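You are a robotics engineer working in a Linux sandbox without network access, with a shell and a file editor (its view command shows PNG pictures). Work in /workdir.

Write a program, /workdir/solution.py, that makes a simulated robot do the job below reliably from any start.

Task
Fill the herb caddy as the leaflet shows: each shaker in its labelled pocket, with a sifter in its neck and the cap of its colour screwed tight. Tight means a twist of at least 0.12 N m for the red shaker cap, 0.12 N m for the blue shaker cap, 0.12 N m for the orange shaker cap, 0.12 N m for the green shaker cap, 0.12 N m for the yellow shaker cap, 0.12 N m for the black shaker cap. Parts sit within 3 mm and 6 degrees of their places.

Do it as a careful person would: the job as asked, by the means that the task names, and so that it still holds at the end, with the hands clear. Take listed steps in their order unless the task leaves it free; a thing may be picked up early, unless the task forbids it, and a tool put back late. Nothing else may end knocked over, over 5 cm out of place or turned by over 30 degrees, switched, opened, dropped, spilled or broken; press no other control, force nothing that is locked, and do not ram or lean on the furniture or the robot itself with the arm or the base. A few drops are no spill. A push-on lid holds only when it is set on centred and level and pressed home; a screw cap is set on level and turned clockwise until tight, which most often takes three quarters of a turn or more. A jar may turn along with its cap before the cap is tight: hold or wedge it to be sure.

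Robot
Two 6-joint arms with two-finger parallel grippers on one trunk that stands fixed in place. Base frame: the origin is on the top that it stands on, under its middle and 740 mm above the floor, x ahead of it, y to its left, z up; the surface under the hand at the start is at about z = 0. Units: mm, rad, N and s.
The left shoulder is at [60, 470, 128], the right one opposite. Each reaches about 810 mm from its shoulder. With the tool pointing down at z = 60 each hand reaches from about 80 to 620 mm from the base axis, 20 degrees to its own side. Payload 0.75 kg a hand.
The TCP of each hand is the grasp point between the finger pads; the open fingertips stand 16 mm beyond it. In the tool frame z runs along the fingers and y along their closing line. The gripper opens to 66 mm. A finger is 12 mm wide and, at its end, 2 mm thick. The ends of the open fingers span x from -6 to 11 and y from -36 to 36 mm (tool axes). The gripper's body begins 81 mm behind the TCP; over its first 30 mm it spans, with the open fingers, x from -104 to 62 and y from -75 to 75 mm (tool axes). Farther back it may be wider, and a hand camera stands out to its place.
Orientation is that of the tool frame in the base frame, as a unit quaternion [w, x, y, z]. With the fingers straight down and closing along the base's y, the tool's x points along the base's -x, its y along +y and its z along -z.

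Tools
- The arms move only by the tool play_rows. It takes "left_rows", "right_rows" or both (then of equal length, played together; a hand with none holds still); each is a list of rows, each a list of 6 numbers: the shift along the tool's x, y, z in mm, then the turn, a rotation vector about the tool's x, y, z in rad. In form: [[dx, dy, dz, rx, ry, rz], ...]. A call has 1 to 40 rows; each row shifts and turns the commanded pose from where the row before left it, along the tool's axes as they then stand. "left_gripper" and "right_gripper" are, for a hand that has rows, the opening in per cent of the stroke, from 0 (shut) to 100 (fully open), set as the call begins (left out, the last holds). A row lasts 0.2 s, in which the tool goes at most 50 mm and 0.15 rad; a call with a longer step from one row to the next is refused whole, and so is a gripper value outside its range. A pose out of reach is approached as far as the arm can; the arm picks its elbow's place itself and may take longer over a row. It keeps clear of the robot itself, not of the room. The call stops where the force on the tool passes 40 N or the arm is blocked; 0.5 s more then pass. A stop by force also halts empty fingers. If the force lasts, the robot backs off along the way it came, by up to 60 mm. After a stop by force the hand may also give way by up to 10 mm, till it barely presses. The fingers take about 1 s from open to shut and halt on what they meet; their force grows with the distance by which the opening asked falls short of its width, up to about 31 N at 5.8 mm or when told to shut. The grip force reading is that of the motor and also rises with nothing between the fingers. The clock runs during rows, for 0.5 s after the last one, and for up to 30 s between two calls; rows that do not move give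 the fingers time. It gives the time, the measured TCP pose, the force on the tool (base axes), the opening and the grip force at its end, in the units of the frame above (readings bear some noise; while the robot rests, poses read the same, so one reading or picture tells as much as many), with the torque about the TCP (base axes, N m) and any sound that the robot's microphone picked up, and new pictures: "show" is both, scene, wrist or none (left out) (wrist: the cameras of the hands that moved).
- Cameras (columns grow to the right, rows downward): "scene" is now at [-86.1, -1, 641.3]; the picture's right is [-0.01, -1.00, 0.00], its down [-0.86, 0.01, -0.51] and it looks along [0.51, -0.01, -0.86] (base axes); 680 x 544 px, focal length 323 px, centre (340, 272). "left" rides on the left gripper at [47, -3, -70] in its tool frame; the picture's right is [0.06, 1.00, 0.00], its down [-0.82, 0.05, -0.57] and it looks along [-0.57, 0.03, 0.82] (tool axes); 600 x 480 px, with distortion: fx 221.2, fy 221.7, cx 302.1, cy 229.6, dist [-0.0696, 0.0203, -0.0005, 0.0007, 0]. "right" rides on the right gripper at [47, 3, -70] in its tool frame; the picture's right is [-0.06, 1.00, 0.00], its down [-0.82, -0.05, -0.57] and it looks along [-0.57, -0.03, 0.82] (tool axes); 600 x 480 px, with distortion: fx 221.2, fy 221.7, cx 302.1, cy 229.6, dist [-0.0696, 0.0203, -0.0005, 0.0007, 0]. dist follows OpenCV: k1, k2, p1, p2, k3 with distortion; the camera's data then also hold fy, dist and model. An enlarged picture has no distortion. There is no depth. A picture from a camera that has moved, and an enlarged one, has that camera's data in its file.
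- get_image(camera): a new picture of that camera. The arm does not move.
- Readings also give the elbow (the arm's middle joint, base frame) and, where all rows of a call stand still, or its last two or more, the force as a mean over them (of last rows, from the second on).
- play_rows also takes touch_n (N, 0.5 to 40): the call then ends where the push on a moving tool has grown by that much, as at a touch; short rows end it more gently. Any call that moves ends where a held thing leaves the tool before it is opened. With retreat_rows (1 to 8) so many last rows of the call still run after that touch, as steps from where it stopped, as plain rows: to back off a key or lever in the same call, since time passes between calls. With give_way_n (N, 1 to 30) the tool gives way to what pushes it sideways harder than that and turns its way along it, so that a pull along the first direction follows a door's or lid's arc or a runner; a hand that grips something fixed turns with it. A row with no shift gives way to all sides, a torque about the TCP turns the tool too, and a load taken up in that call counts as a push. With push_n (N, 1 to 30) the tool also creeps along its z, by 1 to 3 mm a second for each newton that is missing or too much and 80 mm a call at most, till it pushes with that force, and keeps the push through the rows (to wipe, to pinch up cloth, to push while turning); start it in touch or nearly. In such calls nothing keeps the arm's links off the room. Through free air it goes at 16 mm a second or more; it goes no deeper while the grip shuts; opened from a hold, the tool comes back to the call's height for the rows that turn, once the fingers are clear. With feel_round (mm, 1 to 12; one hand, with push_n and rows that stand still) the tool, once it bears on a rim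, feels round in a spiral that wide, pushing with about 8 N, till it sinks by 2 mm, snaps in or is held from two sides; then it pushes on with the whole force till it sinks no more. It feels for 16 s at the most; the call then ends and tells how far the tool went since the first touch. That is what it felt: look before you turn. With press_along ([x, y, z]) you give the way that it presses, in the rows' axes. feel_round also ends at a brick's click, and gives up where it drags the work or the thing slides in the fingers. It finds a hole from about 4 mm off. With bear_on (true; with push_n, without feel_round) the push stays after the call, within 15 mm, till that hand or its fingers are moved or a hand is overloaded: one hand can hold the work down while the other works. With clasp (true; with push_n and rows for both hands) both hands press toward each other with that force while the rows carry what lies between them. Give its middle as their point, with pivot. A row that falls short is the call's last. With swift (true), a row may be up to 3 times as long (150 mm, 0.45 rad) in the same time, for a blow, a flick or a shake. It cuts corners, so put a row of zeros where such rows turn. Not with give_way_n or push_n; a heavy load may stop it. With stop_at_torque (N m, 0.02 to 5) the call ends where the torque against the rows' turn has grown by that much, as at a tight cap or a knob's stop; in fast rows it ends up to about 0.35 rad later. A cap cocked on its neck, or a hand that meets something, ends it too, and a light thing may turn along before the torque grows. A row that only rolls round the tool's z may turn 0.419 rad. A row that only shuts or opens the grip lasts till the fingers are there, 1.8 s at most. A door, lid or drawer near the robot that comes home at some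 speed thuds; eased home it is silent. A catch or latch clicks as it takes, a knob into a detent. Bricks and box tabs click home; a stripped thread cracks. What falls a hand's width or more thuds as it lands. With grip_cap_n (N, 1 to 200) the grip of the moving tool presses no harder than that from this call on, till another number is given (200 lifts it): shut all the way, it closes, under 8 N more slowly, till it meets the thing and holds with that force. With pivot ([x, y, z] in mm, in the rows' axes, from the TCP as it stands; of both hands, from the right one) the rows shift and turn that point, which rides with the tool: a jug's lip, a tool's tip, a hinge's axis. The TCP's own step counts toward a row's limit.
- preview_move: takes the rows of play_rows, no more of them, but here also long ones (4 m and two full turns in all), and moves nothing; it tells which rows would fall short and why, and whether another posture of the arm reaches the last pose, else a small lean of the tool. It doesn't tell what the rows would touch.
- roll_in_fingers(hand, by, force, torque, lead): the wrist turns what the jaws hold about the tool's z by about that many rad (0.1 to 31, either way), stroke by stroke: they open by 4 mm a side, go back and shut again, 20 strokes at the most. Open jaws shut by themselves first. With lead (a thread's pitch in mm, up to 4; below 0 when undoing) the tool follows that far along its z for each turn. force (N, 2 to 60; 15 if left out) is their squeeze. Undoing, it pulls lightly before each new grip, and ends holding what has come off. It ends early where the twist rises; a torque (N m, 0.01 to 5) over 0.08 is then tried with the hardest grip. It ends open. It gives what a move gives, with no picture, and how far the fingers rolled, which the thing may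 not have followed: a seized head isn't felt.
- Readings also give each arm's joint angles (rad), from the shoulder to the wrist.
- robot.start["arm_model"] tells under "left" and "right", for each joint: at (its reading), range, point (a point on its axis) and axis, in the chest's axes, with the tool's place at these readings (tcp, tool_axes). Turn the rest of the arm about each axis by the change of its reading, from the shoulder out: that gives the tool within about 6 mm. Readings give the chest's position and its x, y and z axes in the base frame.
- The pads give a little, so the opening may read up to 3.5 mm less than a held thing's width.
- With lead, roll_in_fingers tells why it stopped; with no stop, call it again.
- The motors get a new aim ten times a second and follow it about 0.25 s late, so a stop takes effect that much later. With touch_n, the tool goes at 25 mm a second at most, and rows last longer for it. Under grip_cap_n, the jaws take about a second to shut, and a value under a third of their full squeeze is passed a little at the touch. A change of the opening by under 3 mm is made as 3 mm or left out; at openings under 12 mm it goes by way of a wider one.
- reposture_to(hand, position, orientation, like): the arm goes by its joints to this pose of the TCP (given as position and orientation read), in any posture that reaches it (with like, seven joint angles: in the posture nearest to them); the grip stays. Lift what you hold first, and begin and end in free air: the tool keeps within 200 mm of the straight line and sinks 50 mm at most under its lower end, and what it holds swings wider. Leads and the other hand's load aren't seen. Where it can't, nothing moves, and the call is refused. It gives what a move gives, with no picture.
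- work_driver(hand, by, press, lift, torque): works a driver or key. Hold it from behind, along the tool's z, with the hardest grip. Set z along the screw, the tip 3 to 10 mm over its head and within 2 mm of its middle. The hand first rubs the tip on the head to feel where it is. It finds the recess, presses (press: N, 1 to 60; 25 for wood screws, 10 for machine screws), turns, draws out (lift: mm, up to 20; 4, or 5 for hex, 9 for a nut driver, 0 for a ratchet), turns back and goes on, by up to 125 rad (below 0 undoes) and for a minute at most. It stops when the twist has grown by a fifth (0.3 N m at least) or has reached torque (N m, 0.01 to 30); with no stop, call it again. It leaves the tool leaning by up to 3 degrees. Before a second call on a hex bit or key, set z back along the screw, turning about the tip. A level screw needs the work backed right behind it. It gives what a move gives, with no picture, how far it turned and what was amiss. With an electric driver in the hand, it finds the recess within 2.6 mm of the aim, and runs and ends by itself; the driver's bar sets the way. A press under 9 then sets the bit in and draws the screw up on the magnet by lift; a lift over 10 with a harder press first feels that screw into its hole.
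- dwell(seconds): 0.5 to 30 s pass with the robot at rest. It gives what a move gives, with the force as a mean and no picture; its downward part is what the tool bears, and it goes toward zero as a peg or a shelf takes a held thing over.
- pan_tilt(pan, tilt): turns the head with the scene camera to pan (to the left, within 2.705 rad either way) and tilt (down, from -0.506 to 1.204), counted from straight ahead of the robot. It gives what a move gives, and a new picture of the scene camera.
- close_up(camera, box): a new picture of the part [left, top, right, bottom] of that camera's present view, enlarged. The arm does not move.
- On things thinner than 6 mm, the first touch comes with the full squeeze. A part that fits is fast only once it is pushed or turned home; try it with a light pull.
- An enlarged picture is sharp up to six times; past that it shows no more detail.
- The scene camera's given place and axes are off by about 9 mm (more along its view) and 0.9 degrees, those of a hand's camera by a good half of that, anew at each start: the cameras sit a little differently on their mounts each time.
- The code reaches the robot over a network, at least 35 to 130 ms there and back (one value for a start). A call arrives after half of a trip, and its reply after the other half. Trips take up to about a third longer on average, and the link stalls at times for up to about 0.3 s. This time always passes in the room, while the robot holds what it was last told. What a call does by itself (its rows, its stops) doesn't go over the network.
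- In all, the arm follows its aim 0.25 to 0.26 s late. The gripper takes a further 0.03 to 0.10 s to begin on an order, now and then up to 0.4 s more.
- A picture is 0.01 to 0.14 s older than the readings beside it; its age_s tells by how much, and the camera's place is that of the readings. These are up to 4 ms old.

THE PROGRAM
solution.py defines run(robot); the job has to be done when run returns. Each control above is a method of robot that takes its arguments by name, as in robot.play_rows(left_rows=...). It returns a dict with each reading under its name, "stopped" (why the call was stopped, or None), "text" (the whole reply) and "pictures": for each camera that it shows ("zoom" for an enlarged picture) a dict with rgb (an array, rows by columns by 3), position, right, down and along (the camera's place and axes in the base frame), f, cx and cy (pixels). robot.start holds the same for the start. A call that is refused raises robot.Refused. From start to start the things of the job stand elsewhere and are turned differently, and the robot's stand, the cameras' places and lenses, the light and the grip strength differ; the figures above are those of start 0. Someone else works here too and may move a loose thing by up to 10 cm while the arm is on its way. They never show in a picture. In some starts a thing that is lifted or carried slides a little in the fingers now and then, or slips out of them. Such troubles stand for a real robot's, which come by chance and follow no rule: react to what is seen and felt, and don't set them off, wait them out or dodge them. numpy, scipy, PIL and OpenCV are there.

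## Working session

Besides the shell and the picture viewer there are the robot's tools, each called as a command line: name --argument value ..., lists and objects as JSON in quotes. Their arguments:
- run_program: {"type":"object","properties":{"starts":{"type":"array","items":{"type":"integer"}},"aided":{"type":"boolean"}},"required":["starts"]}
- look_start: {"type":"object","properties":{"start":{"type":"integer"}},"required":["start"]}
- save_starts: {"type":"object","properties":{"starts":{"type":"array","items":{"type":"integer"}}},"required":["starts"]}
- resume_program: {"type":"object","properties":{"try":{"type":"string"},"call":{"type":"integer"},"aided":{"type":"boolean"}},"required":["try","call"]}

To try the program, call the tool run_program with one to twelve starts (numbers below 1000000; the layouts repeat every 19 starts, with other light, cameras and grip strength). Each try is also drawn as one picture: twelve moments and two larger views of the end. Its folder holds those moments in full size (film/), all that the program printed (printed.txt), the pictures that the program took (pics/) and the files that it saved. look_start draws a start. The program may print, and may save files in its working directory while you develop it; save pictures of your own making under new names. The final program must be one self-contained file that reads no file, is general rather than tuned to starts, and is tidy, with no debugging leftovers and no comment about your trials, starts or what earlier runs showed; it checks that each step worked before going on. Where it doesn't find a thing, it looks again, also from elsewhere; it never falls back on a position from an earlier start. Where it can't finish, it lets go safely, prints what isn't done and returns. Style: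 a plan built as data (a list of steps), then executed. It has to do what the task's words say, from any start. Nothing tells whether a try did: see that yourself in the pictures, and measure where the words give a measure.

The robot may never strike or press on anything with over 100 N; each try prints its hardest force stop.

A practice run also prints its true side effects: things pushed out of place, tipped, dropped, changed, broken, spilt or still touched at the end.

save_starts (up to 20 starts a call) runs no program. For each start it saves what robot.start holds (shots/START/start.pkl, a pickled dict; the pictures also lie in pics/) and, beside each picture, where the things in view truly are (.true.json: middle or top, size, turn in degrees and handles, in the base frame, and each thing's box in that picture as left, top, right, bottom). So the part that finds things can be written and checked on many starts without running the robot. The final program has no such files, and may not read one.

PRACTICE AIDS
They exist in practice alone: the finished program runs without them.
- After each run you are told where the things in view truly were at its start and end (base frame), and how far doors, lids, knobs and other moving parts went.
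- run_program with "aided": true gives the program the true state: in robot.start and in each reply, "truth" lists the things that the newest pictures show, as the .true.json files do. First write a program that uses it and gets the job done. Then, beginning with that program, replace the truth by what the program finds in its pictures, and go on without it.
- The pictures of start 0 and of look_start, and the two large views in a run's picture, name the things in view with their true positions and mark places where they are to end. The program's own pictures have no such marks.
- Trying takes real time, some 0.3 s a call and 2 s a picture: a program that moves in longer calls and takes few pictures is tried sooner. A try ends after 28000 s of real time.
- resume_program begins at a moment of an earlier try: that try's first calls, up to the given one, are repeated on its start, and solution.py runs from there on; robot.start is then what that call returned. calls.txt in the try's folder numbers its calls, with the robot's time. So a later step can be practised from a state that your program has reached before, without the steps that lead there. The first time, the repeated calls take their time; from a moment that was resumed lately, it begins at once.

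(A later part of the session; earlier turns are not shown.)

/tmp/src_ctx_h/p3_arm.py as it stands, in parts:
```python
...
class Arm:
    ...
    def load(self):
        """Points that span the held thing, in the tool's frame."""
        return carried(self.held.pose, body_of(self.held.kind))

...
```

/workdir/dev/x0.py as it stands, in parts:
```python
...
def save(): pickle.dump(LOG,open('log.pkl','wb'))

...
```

```bash
cd /workdir && cat src/p5_work.py
```

```text
# ------------------------------------------------------------------ handling

# How an upright thing is taken: the TCP's height over its foot, its axis along the tool's x, and the
# open gap.  A fallen one is pinched at the height of its waist, which then lies this deep in the tool.
Grasp = namedtuple("Grasp", "height ahead opening waist depth")
GRASPS = {"shaker": Grasp(58.0, 3.0, 60.0, 48.0, 6.0), "sifter": Grasp(23.5, 3.0, 47.0, 10.0, 12.0),
          "cap": Grasp(21.0, 0.0, 56.0, 12.0, 8.0)}
# How near to its shoulder's axis, and how far from it, an upright hand can pick.
FOOT_ROOM, PICKING_REACH = 150.0, 566.0
# How far the tool leans about its closing line to turn a thing: camera down, and camera up.
SWING = (-0.87, 0.70)


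def leaning(yaw, lean):
    """The axes of a tool whose wrist is leant from the vertical towards its heading."""
    return turn(yaw * UP) @ turn([0, lean, 0]) @ DOWN


def pinch_of(thing, yaw, lean=0.0):
    """The tool pose that takes a fallen thing, with the fingertips just clear of what it lies on."""
    grasp, axes = GRASPS[thing.kind], leaning(yaw, lean)
    tool = pose(axes, carried(thing.pose, grasp.waist * UP) - axes @ [3, 0, grasp.depth])
    tips = carried(tool, [(x, 0, TIP) for x in (-4, 10)])
    return shifted(tool, max(bottom_of(thing.kind, thing.pose) + 1.5 - tips[:, 2].min(), 0) * UP)


def grasp_of(arm, thing, yaw):
    """The tool pose, of this heading, that takes a thing; the wrist leans away from the arm's foot and the mast."""
    place, grasp, own = place_of(thing), GRASPS[thing.kind], yaw - yaw_of(thing.pose)
    lean = 0.3 * ramp(FOOT_ROOM + 22 - arm.chain.radius(place), 0, 45) * np.cos(arm.chain.roll_for(place, yaw))
    lean += 0.42 * ramp(MAST_RADIUS + 77 - apart(place, MAST), 0, 40) * np.cos(yaw - bearing(place))
    if slant_of(thing.pose) > LEANING:
        return pinch_of(thing, yaw, lean)
    upright = thing.pose @ pointing_down(grasp.ahead * heading(own) + grasp.height * UP, own)
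    return upright @ about(np.array([grasp.ahead, 0, TIP - 4]), turn([0, lean, 0]))


def yaws_for(kind, T):
    """The headings from which a thing of this kind and pose can be held."""
    if slant_of(T) > LEANING and tilt_of(T) > 0.2:
        return bearing(T[:3, 2]) + np.array([0, np.pi])
    return yaw_of(T) + np.arange(0, 2 * np.pi - 0.01, np.pi / 2 if kind == "shaker" else np.pi / 12)


def squared(kind, seat):
    """How a thing sits in the tool once the pads have centred it and turned it to lie flat between them."""
    axes = turn([0, -pitch_of(seat), 0]) @ DOWN
    twist = yaw_of(pose(axes.T) @ seat)
    twist -= wrapped(twist, np.pi / 2) if kind == "shaker" else 0
    waist = GRASPS[kind].waist * UP
    return pose(axes @ turn(twist * UP), carried(seat, waist) * [1, 0, 1] - axes @ waist)


def unevenness(view, thing, yaw):
    """How strong the edges are where the fingertips would come down: a tray's rim shows so."""
    across, along = heading(yaw + np.pi / 2), heading(yaw)
    spots = grid([*range(-32, -21, 2), *range(22, 33, 2)], range(-12, 9, 2))
    middle = at_height(place_of(thing), bottom_of(thing.kind, thing.pose) + 9)
    points = middle + spots[..., :1] * across + spots[..., 1:] * along
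    grey = np.log(view.sample(view.pixels(points)).mean(-1) + 10)
    change = [np.abs(np.diff(part, axis=axis))[np.delete(seen, 0, axis) & np.delete(seen, -1, axis)]
              for part, seen in zip(np.split(grey, 2), np.split(view.shows(points), 2)) for axis in (0, 1)]
    return float(np.mean(np.append(ramp(np.concatenate(change), 0.06, 0.2), 0.1)))


class Hands(Bench):
    """Takes things up and puts them down."""

    def merit(self, arm, tool, opening, place):
        """How good a tool pose is to work in: clear of things and of the arm's own foot, and easy on the wrist."""
        roll = abs(arm.chain.roll_for(place, yaw_of(tool)))
        points = carried(tool, hand(opening))
        ahead = max(points[:, 0].max() - 500, 0)
        cramped = max(FOOT_ROOM + 35 * min(roll, 1) - arm.chain.radius(place), 0)
        cramped += max(MAST_RADIUS + 10 - apart(points, MAST).min(), 0)
        balked = sum(apart(tool[:3, 3], other[:3, 3]) < 15 and abs(wrapped(yaw_of(tool) - yaw_of(other))) < 0.4
                     for other in self.balked)
        return (min(self.clearance(points, place), 12) - roll - 100 * (roll > FULL_ROLL)
                - 3 * cramped - 0.1 * ahead - 40 * balked)

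    def best_yaw(self, arm, thing, view=None):
        def merit(yaw):
            rough = unevenness(view, thing, yaw) if view and thing.kind != "shaker" else 0
            return self.merit(arm, grasp_of(arm, thing, yaw), GRASPS[thing.kind].opening, place_of(thing)) - 60 * rough

        return max(yaws_for(thing.kind, thing.pose), key=merit)

    def shut_on(self, arm, thing, tool):
        """Shuts the fingers on a thing at this tool pose; gives the thing as it then sits in the tool."""
        self.balked.append(tool)
        arm.move(tool, speed=12)
        if arm.tool[2, 3] > tool[2, 3] + 7:
            raise Trouble(f"something is in the way to the {thing.kind}")
        arm.settle(tool, level=1.5, upright=0.8 if thing.kind == "sifter" else 1.5)
        seat = squared(thing.kind, inverse(arm.tool) @ thing.pose)
        arm.grip(0)
        if not fingers_on(arm, thing.kind):
            raise Trouble(f"the fingers did not close on the {thing.kind}")
        self.balked.pop()
        return thing._replace(pose=seat)

    def close_on(self, arm, thing, yaw):
        """Takes a last close look at a thing from just above it, goes down and shuts the fingers."""
        tool = grasp_of(arm, thing, yaw)
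        top = carried(inverse(tool) @ thing.pose, body_of(thing.kind))[:, 2].min()
        self.balked.append(tool)
        arm.travel(tool @ pose(None, (top - TIP - 8) * UP), SAFE_HEIGHT, GRASPS[thing.kind].opening)
        thing = self.sight(arm, thing, 8, doubt_of(thing))
        if thing is None:
            raise Trouble("the part has gone from under the hand")
        self.balked.pop()
        if thing.kind == "shaker" or slant_of(thing.pose) > LEANING:
            yaw = min(yaws_for(thing.kind, thing.pose), key=lambda other: abs(wrapped(other - yaw)))
        tool = grasp_of(arm, thing, yaw)
        miss = carried(inverse(tool), arm.tool[:3, 3])
        if np.hypot(*miss[:2]) > 2.5:
            arm.settle(tool @ pose(None, miss[2] * UP), level=1.5, upright=2.5, tries=3)
        return self.shut_on(arm, thing, tool)

    def approach(self, arm, thing):
        """Takes the open hand to where it would come down on a thing from."""
        tool = grasp_of(arm, thing, self.best_yaw(self.use(arm), thing))
        back = max(SAFE_HEIGHT - tool[2, 3], 60) / -tool[2, 2]
        arm.travel(tool @ pose(None, -back * UP), SAFE_HEIGHT, GRASPS[thing.kind].opening)

    def pick(self, arm, thing):
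        self.approach(arm, thing)
        self.forget(thing)
        thing, view = self.examine(arm, thing)
        if thing is None:
            raise Trouble("the part is not where it was")
        yaw = self.best_yaw(arm, thing, view)
        if thing.kind != "shaker" and tilt_of(thing.pose) > 0.9 and self.wedged(arm, thing, yaw):
            self.work_free(arm, thing)
            raise Trouble(f"the {thing.kind} had to be taken out of a gap first")
        arm.held = self.close_on(arm, thing, yaw)
        arm.move(arm.tool @ pose(None, -15 * UP), speed=12)

    def wedged(self, arm, thing, yaw):
        """Whether the fingers have no room on both sides of a thing, or have failed there before."""
        tool, place = grasp_of(arm, thing, yaw), place_of(thing)
        return (self.clearance(carried(tool, hand(KINDS[thing.kind].width + 4)), place) < 0
                or any(apart(tool[:3, 3], other[:3, 3]) < 15 for other in self.balked))

    def work_free(self, arm, thing):
        """Takes a disc that stands on its edge by its two faces, and leaves it on the open table."""
        place, (_, thickness, width, _) = place_of(thing), KINDS[thing.kind]
        tool = max((pointing_down(place + 12 * UP, bearing(thing.pose[:3, 2]) + side * np.pi / 2) for side in (-1, 1)),
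                   key=lambda tool: self.merit(arm, tool, thickness + 22, place))
        arm.travel(shifted(tool, 35 * UP), SAFE_HEIGHT, thickness + 22)
        arm.move(tool, speed=10)
        arm.grip(0)
        if arm.opening < thickness / 2:
            raise Trouble(f"the fingers did not close on the {thing.kind}")
        places, room = self.free_places([arm])
        free = at_height(places[room.argmax()], width / 2 + arm.tool[2, 3] - place[2])
        target = pointing_down(free, bearing(free - arm.chain.shoulder))
        arm.travel(shifted(target, 20 * UP), SAFE_HEIGHT + 10)
        arm.move(target, speed=5, free=False)
        arm.drops.append(free)
        self.let_go(arm)

    def search(self):
        """Seeks the missing parts with the hands' cameras: where one was lost, in the caddy, all over the table."""
        lookouts = [(arm, at_height(place, 0)) for arm in self.arms for place in arm.drops[-1:]]
        lookouts += [(self.nearer_arm(self.caddy[:3, 3]), self.caddy[:3, 3])]
        lookouts += [(arm, at_height(place, 0) * arm.mirror) for arm in self.arms for place in LOOKOUTS]
        self.follow_hints()
        for arm, place in lookouts:
            if self.missing():
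                self.use(arm).travel(arm.chain.looking_at(place, 300, self.search_rolls[0]), 180)
                view = arm.look(place + 140 * heading(np.arange(8) * np.pi / 4))
                floors = [2.0] + [POCKET_FLOOR, CADDY_TOP, POCKET_FLOOR + NECK] * int(self.caddy_gap(place) < 40)
                self.gather([(view, place[:2] - 130, place[:2] + 130, floor) for floor in floors], LYING, FALLEN)
                self.follow_hints()
        if self.missing():
            self.search_rolls.rotate(-1)
            self.mistaken = []

    def follow_hints(self):
        """Takes a close look at each place where a missing part may be."""
        while self.hints:
            hint = self.hints.pop(0)
            if self.is_new(hint, self.mistaken):
                self.mistaken.append(hint)
                arm = self.nearer_arm(place_of(hint))
                self.approach(arm, hint)
                thing = self.examine(arm, hint)[0]
                if thing and self.is_new(thing):
                    self.mistaken.pop()
                    self.note(thing)

    def holding(self, arm, place, yaw, above=0.0):
        """The tool pose, of about this heading, in which the held thing stands at a pose or above it."""
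        twist = yaw - yaw_of(place @ inverse(arm.held.pose))
        if arm.held.kind == "shaker":
            twist -= wrapped(twist, np.pi / 2)
        tool = place @ standing(above * UP, twist) @ inverse(arm.held.pose)
        return arm.chain.within_reach(tool, arm.held.pose[:3, 3])

    def bring(self, arm, target):
        """Takes the lowest way to a tool pose: whatever slips from the fingers should not fall far."""
        chain, ends, depth = arm.chain, np.array([arm.tool[:3, 3], target[:3, 3]]), arm.load[:, 2].max()
        detours = np.vstack([np.zeros(3), 75 * heading(np.arange(12) * np.pi / 6)])
        routes = []
        for first in ends[0] + detours:
            for last in ends[1] + detours:
                corners = np.array([ends[0], first, last, ends[1]])
                along = np.r_[0, np.cumsum(apart(corners[1:], corners[:-1]))]
                marks = np.linspace(0, along[-1], int(along[-1] / 12) + 2)
                places = np.stack([np.interp(marks, along, part) for part in corners.T], 1)
                radii = chain.radius(places)
                if (places[:, 0].max() < ends[:, 0].max() + 10 and radii.max() < max(PICKING_REACH, *radii[[0, -1]]) + 1
                        and radii.min() > min(200, *radii[[0, -1]]) - 1):
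                    routes.append(places)
        if not routes:
            arm.travel(target, SAFE_HEIGHT - TIP + depth)
            return
        heights = np.split(self.headroom(arm, np.vstack(routes)), np.cumsum([len(places) for places in routes])[:-1])
        places, heights = min(zip(routes, heights), key=lambda pair: np.sum((pair[1] - depth + 20) ** 2))
        heights = np.minimum(heights, SAFE_HEIGHT - TIP + depth)
        heights[-1] = max(heights[-1], target[2, 3])
        steps = np.abs(np.arange(len(places)) - np.arange(len(places))[:, None])
        places[:, 2] = np.max(heights - 14 * np.maximum(steps - 1, 0), 1)
        attitudes = np.linspace(chain.polar(arm.tool)[3:], chain.polar(target)[3:], len(places))
        route = [chain.from_polar(np.r_[chain.polar(pose(DOWN, place))[:3], attitude])
                 for place, attitude in zip(places, attitudes)]
        arm.regain_aim()
        arm.move(route[0], *route[1:-1:2], route[-1], target, speed=35)

    def carry(self, arm, place, above, outward=None):
        """Brings the held thing over a pose, its camera looking `outward` if it can; gives the heading."""
        def merit(yaw):
            facing_out = 0 if outward is None else 3 * np.cos(yaw - bearing(outward))
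            return self.merit(arm, self.holding(arm, place, yaw), arm.opening + 10, place[:3, 3]) + facing_out

        yaw = max(yaws_for(arm.held.kind, place), key=merit)
        self.bring(arm, self.holding(arm, place, yaw, above))
        return yaw

    def let_go(self, arm, by=13):
        """Opens the fingers and draws them straight up."""
        arm.held = None
        if not arm.lost:
            arm.relax()
        arm.grip(min(arm.opening + by, STROKE))
        arm.move(raised(arm.tool, SAFE_HEIGHT), speed=25, free=False)

    def free_places(self, arms):
        """Places on the bare table that these arms reach, and how much room there is round each."""
        places = at_height(grid(np.arange(15, 420, 5), np.arange(-400, 401, 5)).reshape(-1, 2), 0)
        reach = np.array([arm.chain.radius(places) for arm in arms])
        open_table = self.open_table(places)
        room = [self.caddy_gap(places) - 55, open_table - 45, np.full(len(places), 20)]
        room += [apart(places, post.place) - post.radius - (115 if post.top > 120 else 55) for post in self.posts()]
        room = np.min(room, 0) - 0.05 * np.abs(reach.max(0) - 400)
        fit = (open_table > 32) & (reach.max(0) < PICKING_REACH) & (room > -45)
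        if not fit.any():
            raise Trouble("there is no free place on the table")
        return places[fit], room[fit]

    def touch_down(self, arm, tool):
        """Lowers the held thing from above a tool pose in which it rests on the table; gives it as it lies."""
        arm.move(shifted(tool, 4 * UP), speed=8, free=False)
        if arm.tool[2, 3] < tool[2, 3] + 10:
            arm.move(shifted(tool, -3 * UP), speed=3, free=False)
        thing = arm.held._replace(pose=arm.tool @ arm.held.pose)
        if arm.tool[2, 3] > tool[2, 3] + 6:
            self.bumps.append(Post(place_of(thing), 10, TRAY_RIM))
            raise Trouble("the table is not free there")
        return thing._replace(pose=shifted(thing.pose, -bottom_of(thing.kind, thing.pose) * UP))

    def set_down(self, arm, arms):
        """Stands the held thing on the table, if it can where all these arms reach it."""
        if abs(pitch_of(self.use(arm).held.pose)) > LEANING:
            thing = self.stand_up(arm)
        else:
            places, room = self.free_places(arms)
            place = standing(places[room.argmax()])
            yaw = self.carry(arm, place, 22)
            self.check_held(arm)
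            thing = self.touch_down(arm, self.holding(arm, place, yaw))
        self.loose.append(thing._replace(pose=on_table(thing.pose)))
        self.let_go(arm)
        return self.loose[-1]

    def turning_place(self, arm):
        """A free place, and a heading square to the arm, at which the hand has room to lean both ways."""
        swung = np.vstack([carried(pose(leaning(0, lean), 20 * UP), hand(STROKE)) for lean in (*SWING, 0)]
                          + [at_height(grid((-45, 0, 45), (-22, 22)).reshape(-1, 2), 0)])
        places = self.free_places([arm])[0]
        places = places[(places[:, :2] % 15 == 0).all(1) & (np.abs(arm.chain.radius(places) - 370) < 140)]
        choices = [(place, bearing(place - arm.chain.shoulder) + side * np.pi / 2)
                   for place in places for side in (-1, 1)]
        if not choices:
            raise Trouble("there is no room to turn a thing over")
        sweeps = np.array([carried(standing(*choice), swung) for choice in choices])
        room = np.minimum(np.maximum(self.open_table(sweeps), sweeps[..., 2] - TRAY_RIM + 15).min(1), 25)
        room += [min(self.clearance(sweep, None), 40) for sweep in sweeps]
        return choices[np.argmax(room - 0.02 * apart(sweeps.mean(1), arm.tool[:3, 3]))]

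    def stand_up(self, arm):
        """Stands up a thing held askew: lays it down, leans the hand and grips it anew, as often as need be."""
        place, yaw = self.turning_place(arm)
        kind = arm.held.kind

        def resting_tool(lean, above=0.0):
            return resting(kind, leaning(yaw, lean) @ arm.held.pose[:3, :3], place, above) @ inverse(arm.held.pose)

        self.bring(arm, resting_tool(0, 20))
        gripped = 0.0
        for _ in range(4):
            self.check_held(arm)
            pitch = wrapped(pitch_of(arm.held.pose) - 0.3) + 0.3
            quarters = min(range(-2, 3), key=lambda count: (
                max(abs(pitch - count * np.pi / 2 - np.mean(SWING)), 1.0), abs(count)))
            lean = pitch - quarters * np.pi / 2
            arm.move(*[resting_tool(step, 14) for step in np.linspace(gripped, lean, 5)], speed=15)
            thing = self.touch_down(arm, resting_tool(lean))
            if quarters == 0:
                return thing
            arm.held, gripped = None, SWING[quarters < 0]
            arm.relax()
            arm.grip(arm.opening + 7)
            swing = [pinch_of(thing, yaw, step) for step in np.linspace(lean, gripped, 5)]
            arm.move(*[shifted(tool, 3 * UP) for tool in swing], speed=15, free=False)
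            arm.held = self.shut_on(arm, thing, swing[-1])
            arm.move(shifted(arm.tool, 14 * UP), speed=10)
        raise Trouble(f"the {kind} cannot be stood up")
```

```bash
cd /workdir && python3 -c "
from PIL import Image
import json,glob
fs=['089_right','093_zoom','095_zoom','105_right','108_right','207_zoom','209_zoom','216_right','219_right']
M=Image.new('RGB',(3*520,3*416))
for k,f in enumerate(fs):
    i=Image.open(f'runs/055_start310/pics/{f}.png').convert('RGB'); i.thumbnail((520,416)); M.paste(i,((k%3)*520,(k//3)*416))
    d=json.load(open(f'runs/055_start310/pics/{f}.json')); print(f,{k:d[k] for k in d if k in('position','along')})
M.save('/tmp/m310b.png')
"; cat dev/full.py; cat dev/build.sh
```

```text
089_right {'position': [278.5, -65.8, 195.8], 'along': [0.6126, -0.0312, -0.7897]}
093_zoom {'position': [457.5, -412.2, 203.2], 'along': [-0.0453, 0.5443, -0.8376]}
095_zoom {'position': [460.9, -411.9, 173.3], 'along': [-0.0622, 0.5428, -0.8376]}
105_right {'position': [296.4, -115.7, 176.7], 'along': [-0.5401, 0.0349, -0.8409]}
108_right {'position': [284.5, -123.2, 298.0], 'along': [0.3896, 0.4553, -0.8005]}
207_zoom {'position': [409.3, -242.0, 202.3], 'along': [0.116, 0.5608, -0.8198]}
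209_zoom {'position': [407.7, -244.2, 172.6], 'along': [0.1168, 0.5564, -0.8227]}
216_right {'position': [263.0, -29.0, 174.2], 'along': [0.591, -0.1683, -0.789]}
219_right {'position': [255.7, -67.6, 297.8], 'along': [0.359, 0.543, -0.7592]}
def run(robot):
    robot=begin(robot); go(Job(robot))
#!/bin/bash
cd /workdir
python3 - "$@" <<'P'
import sys,glob
parts=[open(f).read().strip('\n') for f in sorted(glob.glob('src/p*.py'))]
if len(sys.argv)>1: parts+=[open('dev/head.py').read()]+[open(f).read() for f in sys.argv[1:]]
open('solution.py','w').write('\n\n\n'.join(parts)+'\n')
P
python3 -m py_compile solution.py && wc -l solution.py
```

View /tmp/m310b.png

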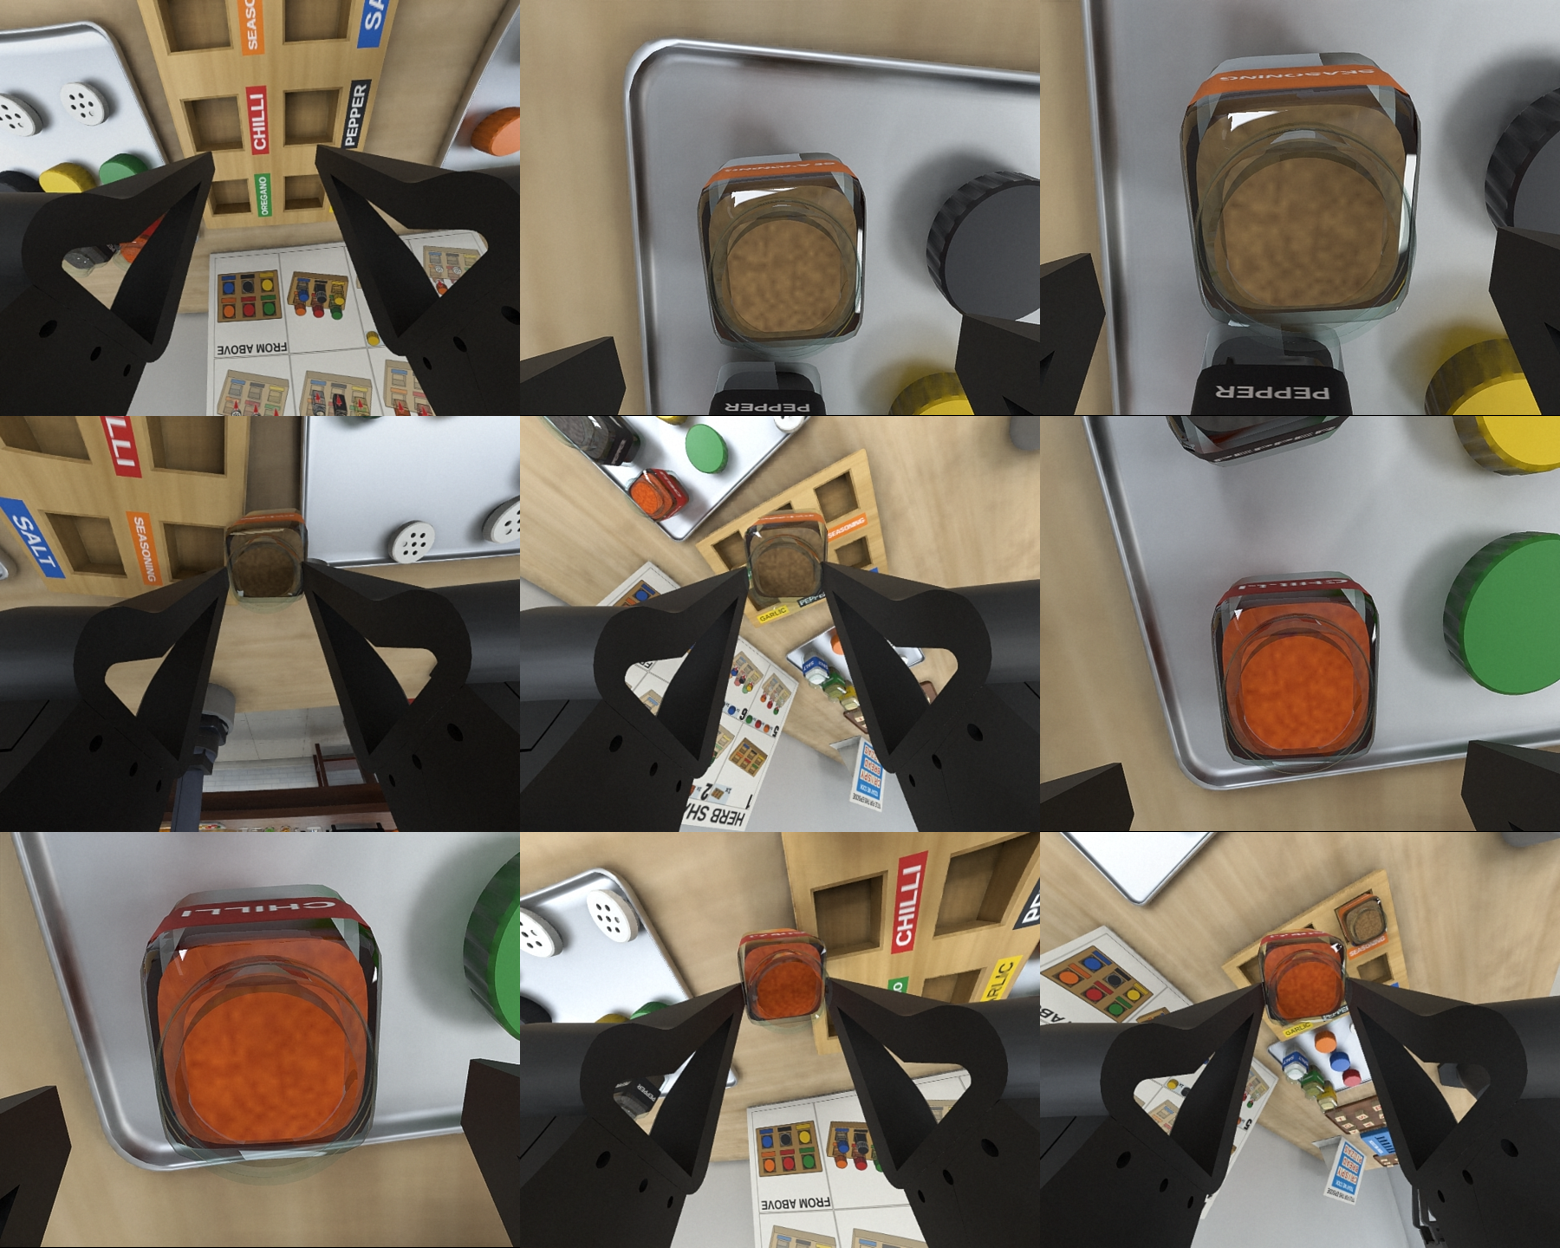

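```bash
cd /workdir && cat src/p3_arm.py
```

```text
# ------------------------------------------------------------------ the arms

JOINTS = [0, 1, 3, 4, 5, 6]
DEAD_BAND = np.array([2.5, 12.5, 6.0, 3.0, 3.0, 2.5]) / 1000
USUAL_LAG = np.array([0.0, 2.0, -7.0, 0.0, 0.0, 0.0]) / 1000
LAG_PER_MM = np.array([0.0, -0.046, 0.0, 0.0, 0.0, 0.0]) / 1000
SCATTER = np.array([1.5, 3.0, 4.0, 2.0, 3.0, 2.5]) / 1000
STRAIGHT_ELBOW, WRIST_TO_TCP, FULL_REACH, FULL_ROLL = 0.3, 200.0, 590.0, 2.8
STROKE, TIP = 66.0, 16.0
# The noise of a read place over that of a read joint, in mm per rad.
FINENESS = 250.0
STILL = [0.0] * 6
SIGHT = np.array([-0.25, 0.0, 0.97])
# What an arm's readings may be off by: joint offsets, sag of shoulder and elbow with reach,
# a shift of the arm's foot, and a nudge of the camera on its mount.
ERROR_SIZES = np.array([0.03] * 6 + [0.015] * 2 + [12, 12, 6] + [4] * 3 + [0.008] * 3)


def fingers(opening):
    """Convex pieces that cover both fingers as the hand's camera sees them, in the tool's frame."""
    pieces = ([(8.5, 0, 16), (8.5, 2.5, 16), (-2, 0, 16), (9, 23, -18), (-42, 14, -52)],
              [(9, 23, -18), (9, 110, -22), (-42, 14, -52), (-29, 13, -67), (9, 110, -67)])
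    return [(np.array(piece) + [0, opening / 2, 0]) * [1, side, 1] for piece in pieces for side in (-1, 1)]


def hand(opening):
    """Points on the outside of the fingers and of the gripper's body, in the tool's frame."""
    profile = ((-3, 9, 2.5, 16), (-7, 9, 7, 8), (-12, 9, 12, 0), (-25, 9, 23, -18), (-30, 9, 45, -24))
    half = [(x, opening / 2 + y, z) for back, front, y, z in profile for x in (back, front)]
    half += [(62, 15, -60), (25, 75, -81), (-25, 75, -81), (-70, 30, -81), (-104, 25, -81), (-104, 0, -81)]
    half += [(x, 25, z) for x in (-60, 60) for z in (-125, -170)]
    return np.vstack([np.array(half) * [1, side, 1] for side in (-1, 1)])


def read_pose(reply, side):
    w, x, y, z = reply[side + "_orientation"]
    return pose(Rotation.from_quat([x, y, z, w]).as_matrix(), reply[side + "_position"])


class Chain:
    """An arm's kinematics, both as the motors read them and as they truly are."""

    def __init__(self, start, side):
        model = {key: np.array(value) for key, value in start["arm_model"][side].items()}
        chest = pose(np.array(start["chest axes"], float).T, start["chest position"])
        self.zero, self.limits = model["at"][JOINTS], model["range"][JOINTS]
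        self.limits[2, 0] = STRAIGHT_ELBOW
        self.points = carried(chest, model["point"][JOINTS])
        self.axes = model["axis"][JOINTS] @ chest[:3, :3].T
        self.axes /= np.linalg.norm(self.axes, axis=1, keepdims=True)
        self.home = chest @ pose(turn(turn_of(model["tool_axes"].T)), model["tcp"])
        self.shoulder = self.points[1]
        self.clockwise = np.sign(self.axes[5] @ self.home[:3, 2])
        self.mount = inverse(read_pose(start, side)) @ camera_pose(start["pictures"][side])
        self.errors = np.zeros(len(ERROR_SIZES))

    def forward(self, joints):
        """The tool's pose as it would be read, and its Jacobian."""
        T, points, axes = np.eye(4), [], []
        for rotation, point, axis in zip(turn(self.axes * (joints - self.zero)[:, None]), self.points, self.axes):
            points.append(carried(T, point))
            axes.append(T[:3, :3] @ axis)
            T = T @ pose(rotation, point - rotation @ point)
        T = T @ self.home
        return T, np.hstack([np.cross(axes, T[:3, 3] - points), axes]).T

    def backward(self, target, joints):
        """The joints, nearest to the given ones, at which this pose would be read."""
        for _ in range(40):
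            T, jacobian = self.forward(joints)
            step = np.linalg.lstsq(jacobian, way_between(T, target), rcond=None)[0]
            joints = np.clip(joints + step * min(1, 0.3 / (np.abs(step).max() + 1e-12)), *self.limits.T)
            if np.abs(step).max() < 1e-5:
                break
        return joints

    def offsets(self, place):
        reach = apart(place, self.shoulder) / 450 - 1
        return self.errors[:6] + reach * np.r_[0, self.errors[6:8], 0, 0, 0]

    def true_pose(self, joints):
        place = self.forward(joints + self.errors[:6])[0][:3, 3] + self.errors[8:11]
        return shifted(self.forward(joints + self.offsets(place))[0], self.errors[8:11])

    def joints_for(self, target, near):
        offsets = self.offsets(target[:3, 3])
        return self.backward(shifted(target, -self.errors[8:11]), near + offsets) - offsets

    def camera(self):
        """The hand camera's pose in the tool's frame."""
        return self.mount @ nudge(self.errors[11:])

    def fit_errors(self, sightings, caddy):
        """Fits the errors to sightings of the caddy: (joints, its pose for the camera, firmness).

        Returns the worst miss that is left, in standard deviations.
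        """
        slack = np.diag([0.25] * 3 + [0.0012] * 3) ** 2
        weights = [np.linalg.cholesky(np.linalg.inv(np.linalg.inv(firmness) + slack)).T for *_, firmness in sightings]

        def misses(scaled):
            self.errors = scaled * ERROR_SIZES
            view = self.camera()
            return np.concatenate([scaled] + [weight @ nudge_of(inverse(caddy) @ self.true_pose(joints) @ view @ seen)
                                              for weight, (joints, seen, _) in zip(weights, sightings)])

        best = least_squares(misses, self.errors / ERROR_SIZES, ftol=1e-4)
        return float(np.abs(misses(best.x)).max())

    def looking_at(self, point, distance, roll, lean=(0, 0)):
        """A tool pose within reach from which the camera sees this point clear of the fingers."""
        azimuth = bearing(np.asarray(point) - self.shoulder)
        for outward in np.arange(lean[0], 0.9, 0.01):
            rotation = turn(azimuth * UP) @ turn([lean[1], -outward, 0]) @ turn(roll * UP) @ DOWN
            target = pose(rotation, point - rotation @ (self.mount[:3, 3] + distance * SIGHT))
            if self.stretch(target) <= FULL_REACH - 15:
                return target
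        raise Trouble("that place cannot be looked at")

    def radius(self, places):
        return apart(places, self.shoulder + self.errors[8:11])

    def stretch(self, target):
        """How far the wrist is from the shoulder when the tool has this pose."""
        wrist = target[:3, 3] - WRIST_TO_TCP * target[:3, 2]
        return float(np.linalg.norm(wrist - self.shoulder - self.errors[8:11]))

    def within_reach(self, target, point=(0, 0, 0)):
        """The pose itself, or leant outward about a point of the tool as little as it takes to reach it."""
        axis = np.cross(heading(bearing(target[:3, 3] - self.shoulder)), UP)
        for lean in np.arange(0, 0.7, 0.005):
            leant = about(carried(target, point), turn(lean * axis)) @ target
            if self.stretch(leant) <= FULL_REACH:
                return leant
        raise Trouble("that place is out of reach")

    def polar(self, T):
        """A pose as azimuth, radius, height, two tilts and roll: good numbers to interpolate."""
        azimuth = bearing(T[:3, 3] - self.shoulder)
        local = turn(-azimuth * UP) @ T[:3, :3]
        axis = np.cross(-UP, local[:, 2])
        tilt = axis * tilt_of(T) / max(np.linalg.norm(axis), 1e-9)
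        return np.array([azimuth, apart(T[:3, 3], self.shoulder), T[2, 3], *tilt[:2], yaw_of(turn(-tilt) @ local)])

    def from_polar(self, numbers):
        azimuth, radius, z, *tilt, roll = numbers
        return pose(turn(azimuth * UP) @ turn([*tilt, 0]) @ turn(roll * UP) @ DOWN,
                    at_height(self.shoulder + radius * heading(azimuth), z))

    def roll_for(self, place, yaw):
        return wrapped(yaw - bearing(np.asarray(place) - self.shoulder))


class Arm:
    """Moves one hand to true poses, making up for the dead band of each joint."""

    def __init__(self, robot, side):
        self.robot, self.side = robot, side
        self.mirror = np.array([1, 1 if side == "left" else -1, 1])
        self.chain = Chain(robot.start, side)
        self.take(robot.start)
        self.aim = self.joints.copy()
        self.lag = USUAL_LAG.copy()
        self.lost = True
        self.held = None
        self.drops = []
        self.gains = np.ones(3)
        self.lens = View(robot.start["pictures"][side], np.eye(4), self.gains)

    def take(self, reply):
        """Keeps a reply's readings; the TCP's place, which is read more finely, refines the joints."""
        joints = np.array(reply[self.side + "_joint angles"])[JOINTS]
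        T, jacobian = self.chain.forward(joints)
        slope, miss = jacobian[:3], reply[self.side + "_position"] - T[:3, 3]
        self.joints = joints + slope.T @ np.linalg.solve(slope @ slope.T + FINENESS ** 2 * np.eye(3), miss)
        self.opening = reply[self.side + "_opening"]
        self.twist = -float(self.tool[:3, 2] @ reply[self.side + "_moment"])
        self.reply = reply
        return reply

    @property
    def tool(self):
        return self.chain.true_pose(self.joints)

    @property
    def wrist(self):
        """How far the wrist is rolled clockwise."""
        return self.chain.clockwise * self.joints[5]

    @property
    def load(self):
        """Points that span the held thing, in the tool's frame."""
        return carried(self.held.pose, body_of(self.held.kind))

    def look(self, points=None):
        """A picture of the hand's camera with the fingers masked; given points, a close-up of them."""
        if points is None:
            picture = self.robot.get_image(camera=self.side)["pictures"][self.side]
            gains = balance_of(picture["rgb"])
            self.gains = self.gains if gains is None else gains
        else:
            self.lens.camera = self.tool @ self.chain.camera()
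            picture = self.robot.close_up(camera=self.side, box=self.lens.box_round(points))["pictures"]["zoom"]
        view = View(picture, self.tool @ self.chain.camera(), self.gains)
        return view.without(carried(self.tool, piece) for piece in fingers(self.opening))

    def rows(self, rows, opening=None, **options):
        """Plays rows, and notes the place if the held thing is lost on the way."""
        options[self.side + "_rows"] = [[float(value) for value in row] for row in rows]
        if opening is not None:
            options[self.side + "_gripper"] = float(np.clip(100 * opening / STROKE, 0, 100))
        self.take(self.robot.play_rows(**options))
        if self.held and self.opening < KINDS[self.held.kind].width - 12:
            self.held = None
            self.drops.append(self.tool[:3, 3])
            self.let_feel(self.reply)
            raise Trouble("the part has slipped from the fingers")
        return self.reply

    def grip(self, opening):
        self.rows([STILL], opening)

    def relax(self):
        """Stops pressing on whatever the tool touches."""
        if self.lost:
            self.regain_aim()
        else:
            self.command([self.aim_for(self.joints)])

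    def aim_for(self, joints):
        """The commanded joints under which the arm rests at these."""
        return joints + self.lag + LAG_PER_MM * self.chain.radius(self.chain.forward(joints)[0][:3, 3])

    def roll(self, angle, step, pitch=0.0, **options):
        """Rolls the tool clockwise, by at most `step` a row, following a thread of this pitch."""
        count, ahead = max(int(np.ceil(abs(angle) / step)), 1), pitch * angle / (2 * np.pi)
        aim = self.aim + np.r_[np.zeros(5), self.chain.clockwise * angle]
        self.aim = self.chain.backward(self.chain.forward(aim)[0] @ pose(None, ahead * UP), aim)
        if self.rows([[0, 0, ahead / count, 0, 0, angle / count]] * count + [STILL], **options)["stopped"]:
            self.let_feel(self.reply)

    def let_feel(self, reply):
        """Takes the reply of a call in which the robot chose its own aim."""
        self.take(reply)
        self.aim, self.lost = self.aim_for(self.joints), True
        return reply

    def regain_aim(self):
        """Sets the commanded pose anew, since it drifts over many rows and the robot changes it at a stop."""
        aim = self.aim_for(self.joints)
        T = self.chain.forward(aim)[0]
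        x, y, z, w = Rotation.from_matrix(T[:3, :3]).as_quat()
        self.lost = False
        with suppress(self.robot.Refused):
            self.take(self.robot.reposture_to(hand=self.side, position=T[:3, 3].tolist(), orientation=[w, x, y, z],
                                              like=np.insert(aim, 2, 0).tolist()))
            self.aim = aim

    def command(self, aims, opening=None):
        """Leads the commanded joints through these aims; False if the robot stopped on the way."""
        rows = []
        for aim in aims:
            count = 1
            while True:
                poses = [self.chain.forward(joints)[0] for joints in np.linspace(self.aim, aim, count + 1)]
                steps = np.array([nudge_of(inverse(a) @ b) for a, b in zip(poses, poses[1:])])
                if (np.linalg.norm(steps.reshape(-1, 2, 3), axis=2) < [49, 0.148]).all():
                    break
                count += 1
            rows.extend(steps)
            self.aim = aim
        rows.append(STILL)
        for first in range(0, len(rows), 40):
            if self.rows(rows[first:first + 40], opening)["stopped"]:
                break
        if self.reply["stopped"] or np.abs(self.aim - self.joints).max() > 0.25:
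            self.let_feel(self.reply)
            return False
        return True

    def follow(self, path, opening=None, free=True):
        """Goes through joint values, each joint led by its lag and, while it moves, by its dead band."""
        if self.lost:
            self.regain_aim()
        aims, last, way = [], self.joints, np.zeros(6)
        for joints in path:
            moves = np.abs(joints - last) > 0.0008
            way = np.where(moves, np.sign(joints - last), way)
            last = np.where(moves, joints, last)
            aims.append(self.aim_for(last) + way * DEAD_BAND)
        done = self.command(aims, opening)
        if done and free:
            self.lag += np.clip(0.25 * (last - self.joints), -0.005, 0.005)
            self.lag = np.clip(self.lag, USUAL_LAG - 0.014, USUAL_LAG + 0.014)
        return done

    def path_through(self, targets, speed):
        """Joint values, one a row, for an eased move round the shoulder through these poses."""
        chain = self.chain
        keys = np.array([chain.polar(T) for T in [self.tool, *targets]])
        change = np.abs(np.diff(keys, axis=0))
        length = np.maximum(np.linalg.norm(change[:, :3] * [keys[:, 1].max(), 1, 1], axis=1) / speed,
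                            (change[:, 0] + np.linalg.norm(change[:, 3:], axis=1)) / 0.14)
        path, joints = [], self.joints
        for first, last, rows in zip(keys, keys[1:], length):
            count = int(np.ceil(1.3 * rows + 1e-6))
            shares = np.arange(1, count + 1) / count
            for share in shares - 0.045 * np.sin(2 * np.pi * shares):
                joints = chain.joints_for(chain.within_reach(chain.from_polar(first + share * (last - first))), joints)
                path.append(joints)
        return path

    def move(self, *targets, speed=45.0, opening=None, free=True):
        """Goes through these poses, at `speed` mm a row at most."""
        if not self.follow(self.path_through(targets, speed), opening, free) and free:
            raise Trouble(f"the {self.side} arm was stopped: {self.reply['stopped']}")

    def travel(self, target, height, opening=None):
        """Goes to a pose by way of a safe height."""
        here = self.tool
        over = [raised(T, height) for T in (here, target) if T[2, 3] < height - 3]
        near = apart(here[:3, 3], target[:3, 3]) < 12 and abs(wrapped(yaw_of(here) - yaw_of(target))) < 0.3
        if not near:
            self.regain_aim()
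        self.move(*([] if near else over), target, opening=opening)

    def hinged(self, joints, rise):
        """These joints, with the shoulder alone turned so that the tool rises by some mm."""
        return joints + np.eye(6)[1] * rise / self.chain.forward(joints)[1][2, 1]

    def over(self, target, rise):
        """The pose from which a dip of this depth leads to the target."""
        return self.chain.true_pose(self.hinged(self.chain.joints_for(target, self.joints), rise))

    def dip(self, depth):
        """Lowers the tool by the shoulder alone: with the other joints at rest it keeps its line best."""
        self.follow([self.hinged(self.joints, -depth * share) for share in (0.5, 1)], free=False)

    def settle(self, target, point=(0, 0, 0), level=0.8, upright=1.5, tries=8, free=True):
        """Small moves of few joints, till a point of the tool is at its place in the target pose."""
        weights = 1 / np.array([level, level, upright, 0.02, 0.02, 0.025])
        target = self.chain.within_reach(target, point)
        for left in range(tries, -1, -1):
            tool = self.tool
            miss = weights * way_between(tool @ pose(None, point), target @ pose(None, point))
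            if max(np.hypot(*miss[:2]), np.hypot(*miss[3:5]), *np.abs(miss[[2, 5]])) < 1 + 0.1 * (tries - left):
                return True
            if left:
                jacobian = self.chain.forward(self.joints)[1]
                jacobian[:3] += np.cross(jacobian[3:].T, tool[:3, :3] @ np.asarray(point, float)).T
                self.follow([self.joints + surest_step(jacobian * weights[:, None], miss)], free=free)
        return False


def surest_step(jacobian, miss):
    """The joint step that mends a miss best, given that each joint that moves stops a little off."""
    best, least = None, np.inf
    for count in range(1, 64):
        used = np.array([count >> i & 1 for i in range(6)], bool)
        step = np.zeros(6)
        step[used] = np.linalg.lstsq(jacobian[:, used], miss, rcond=None)[0]
        cost = np.sum((jacobian @ step - miss) ** 2) + np.sum((jacobian * used * SCATTER) ** 2)
        if cost < least:
            best, least = step, cost
    return best
```

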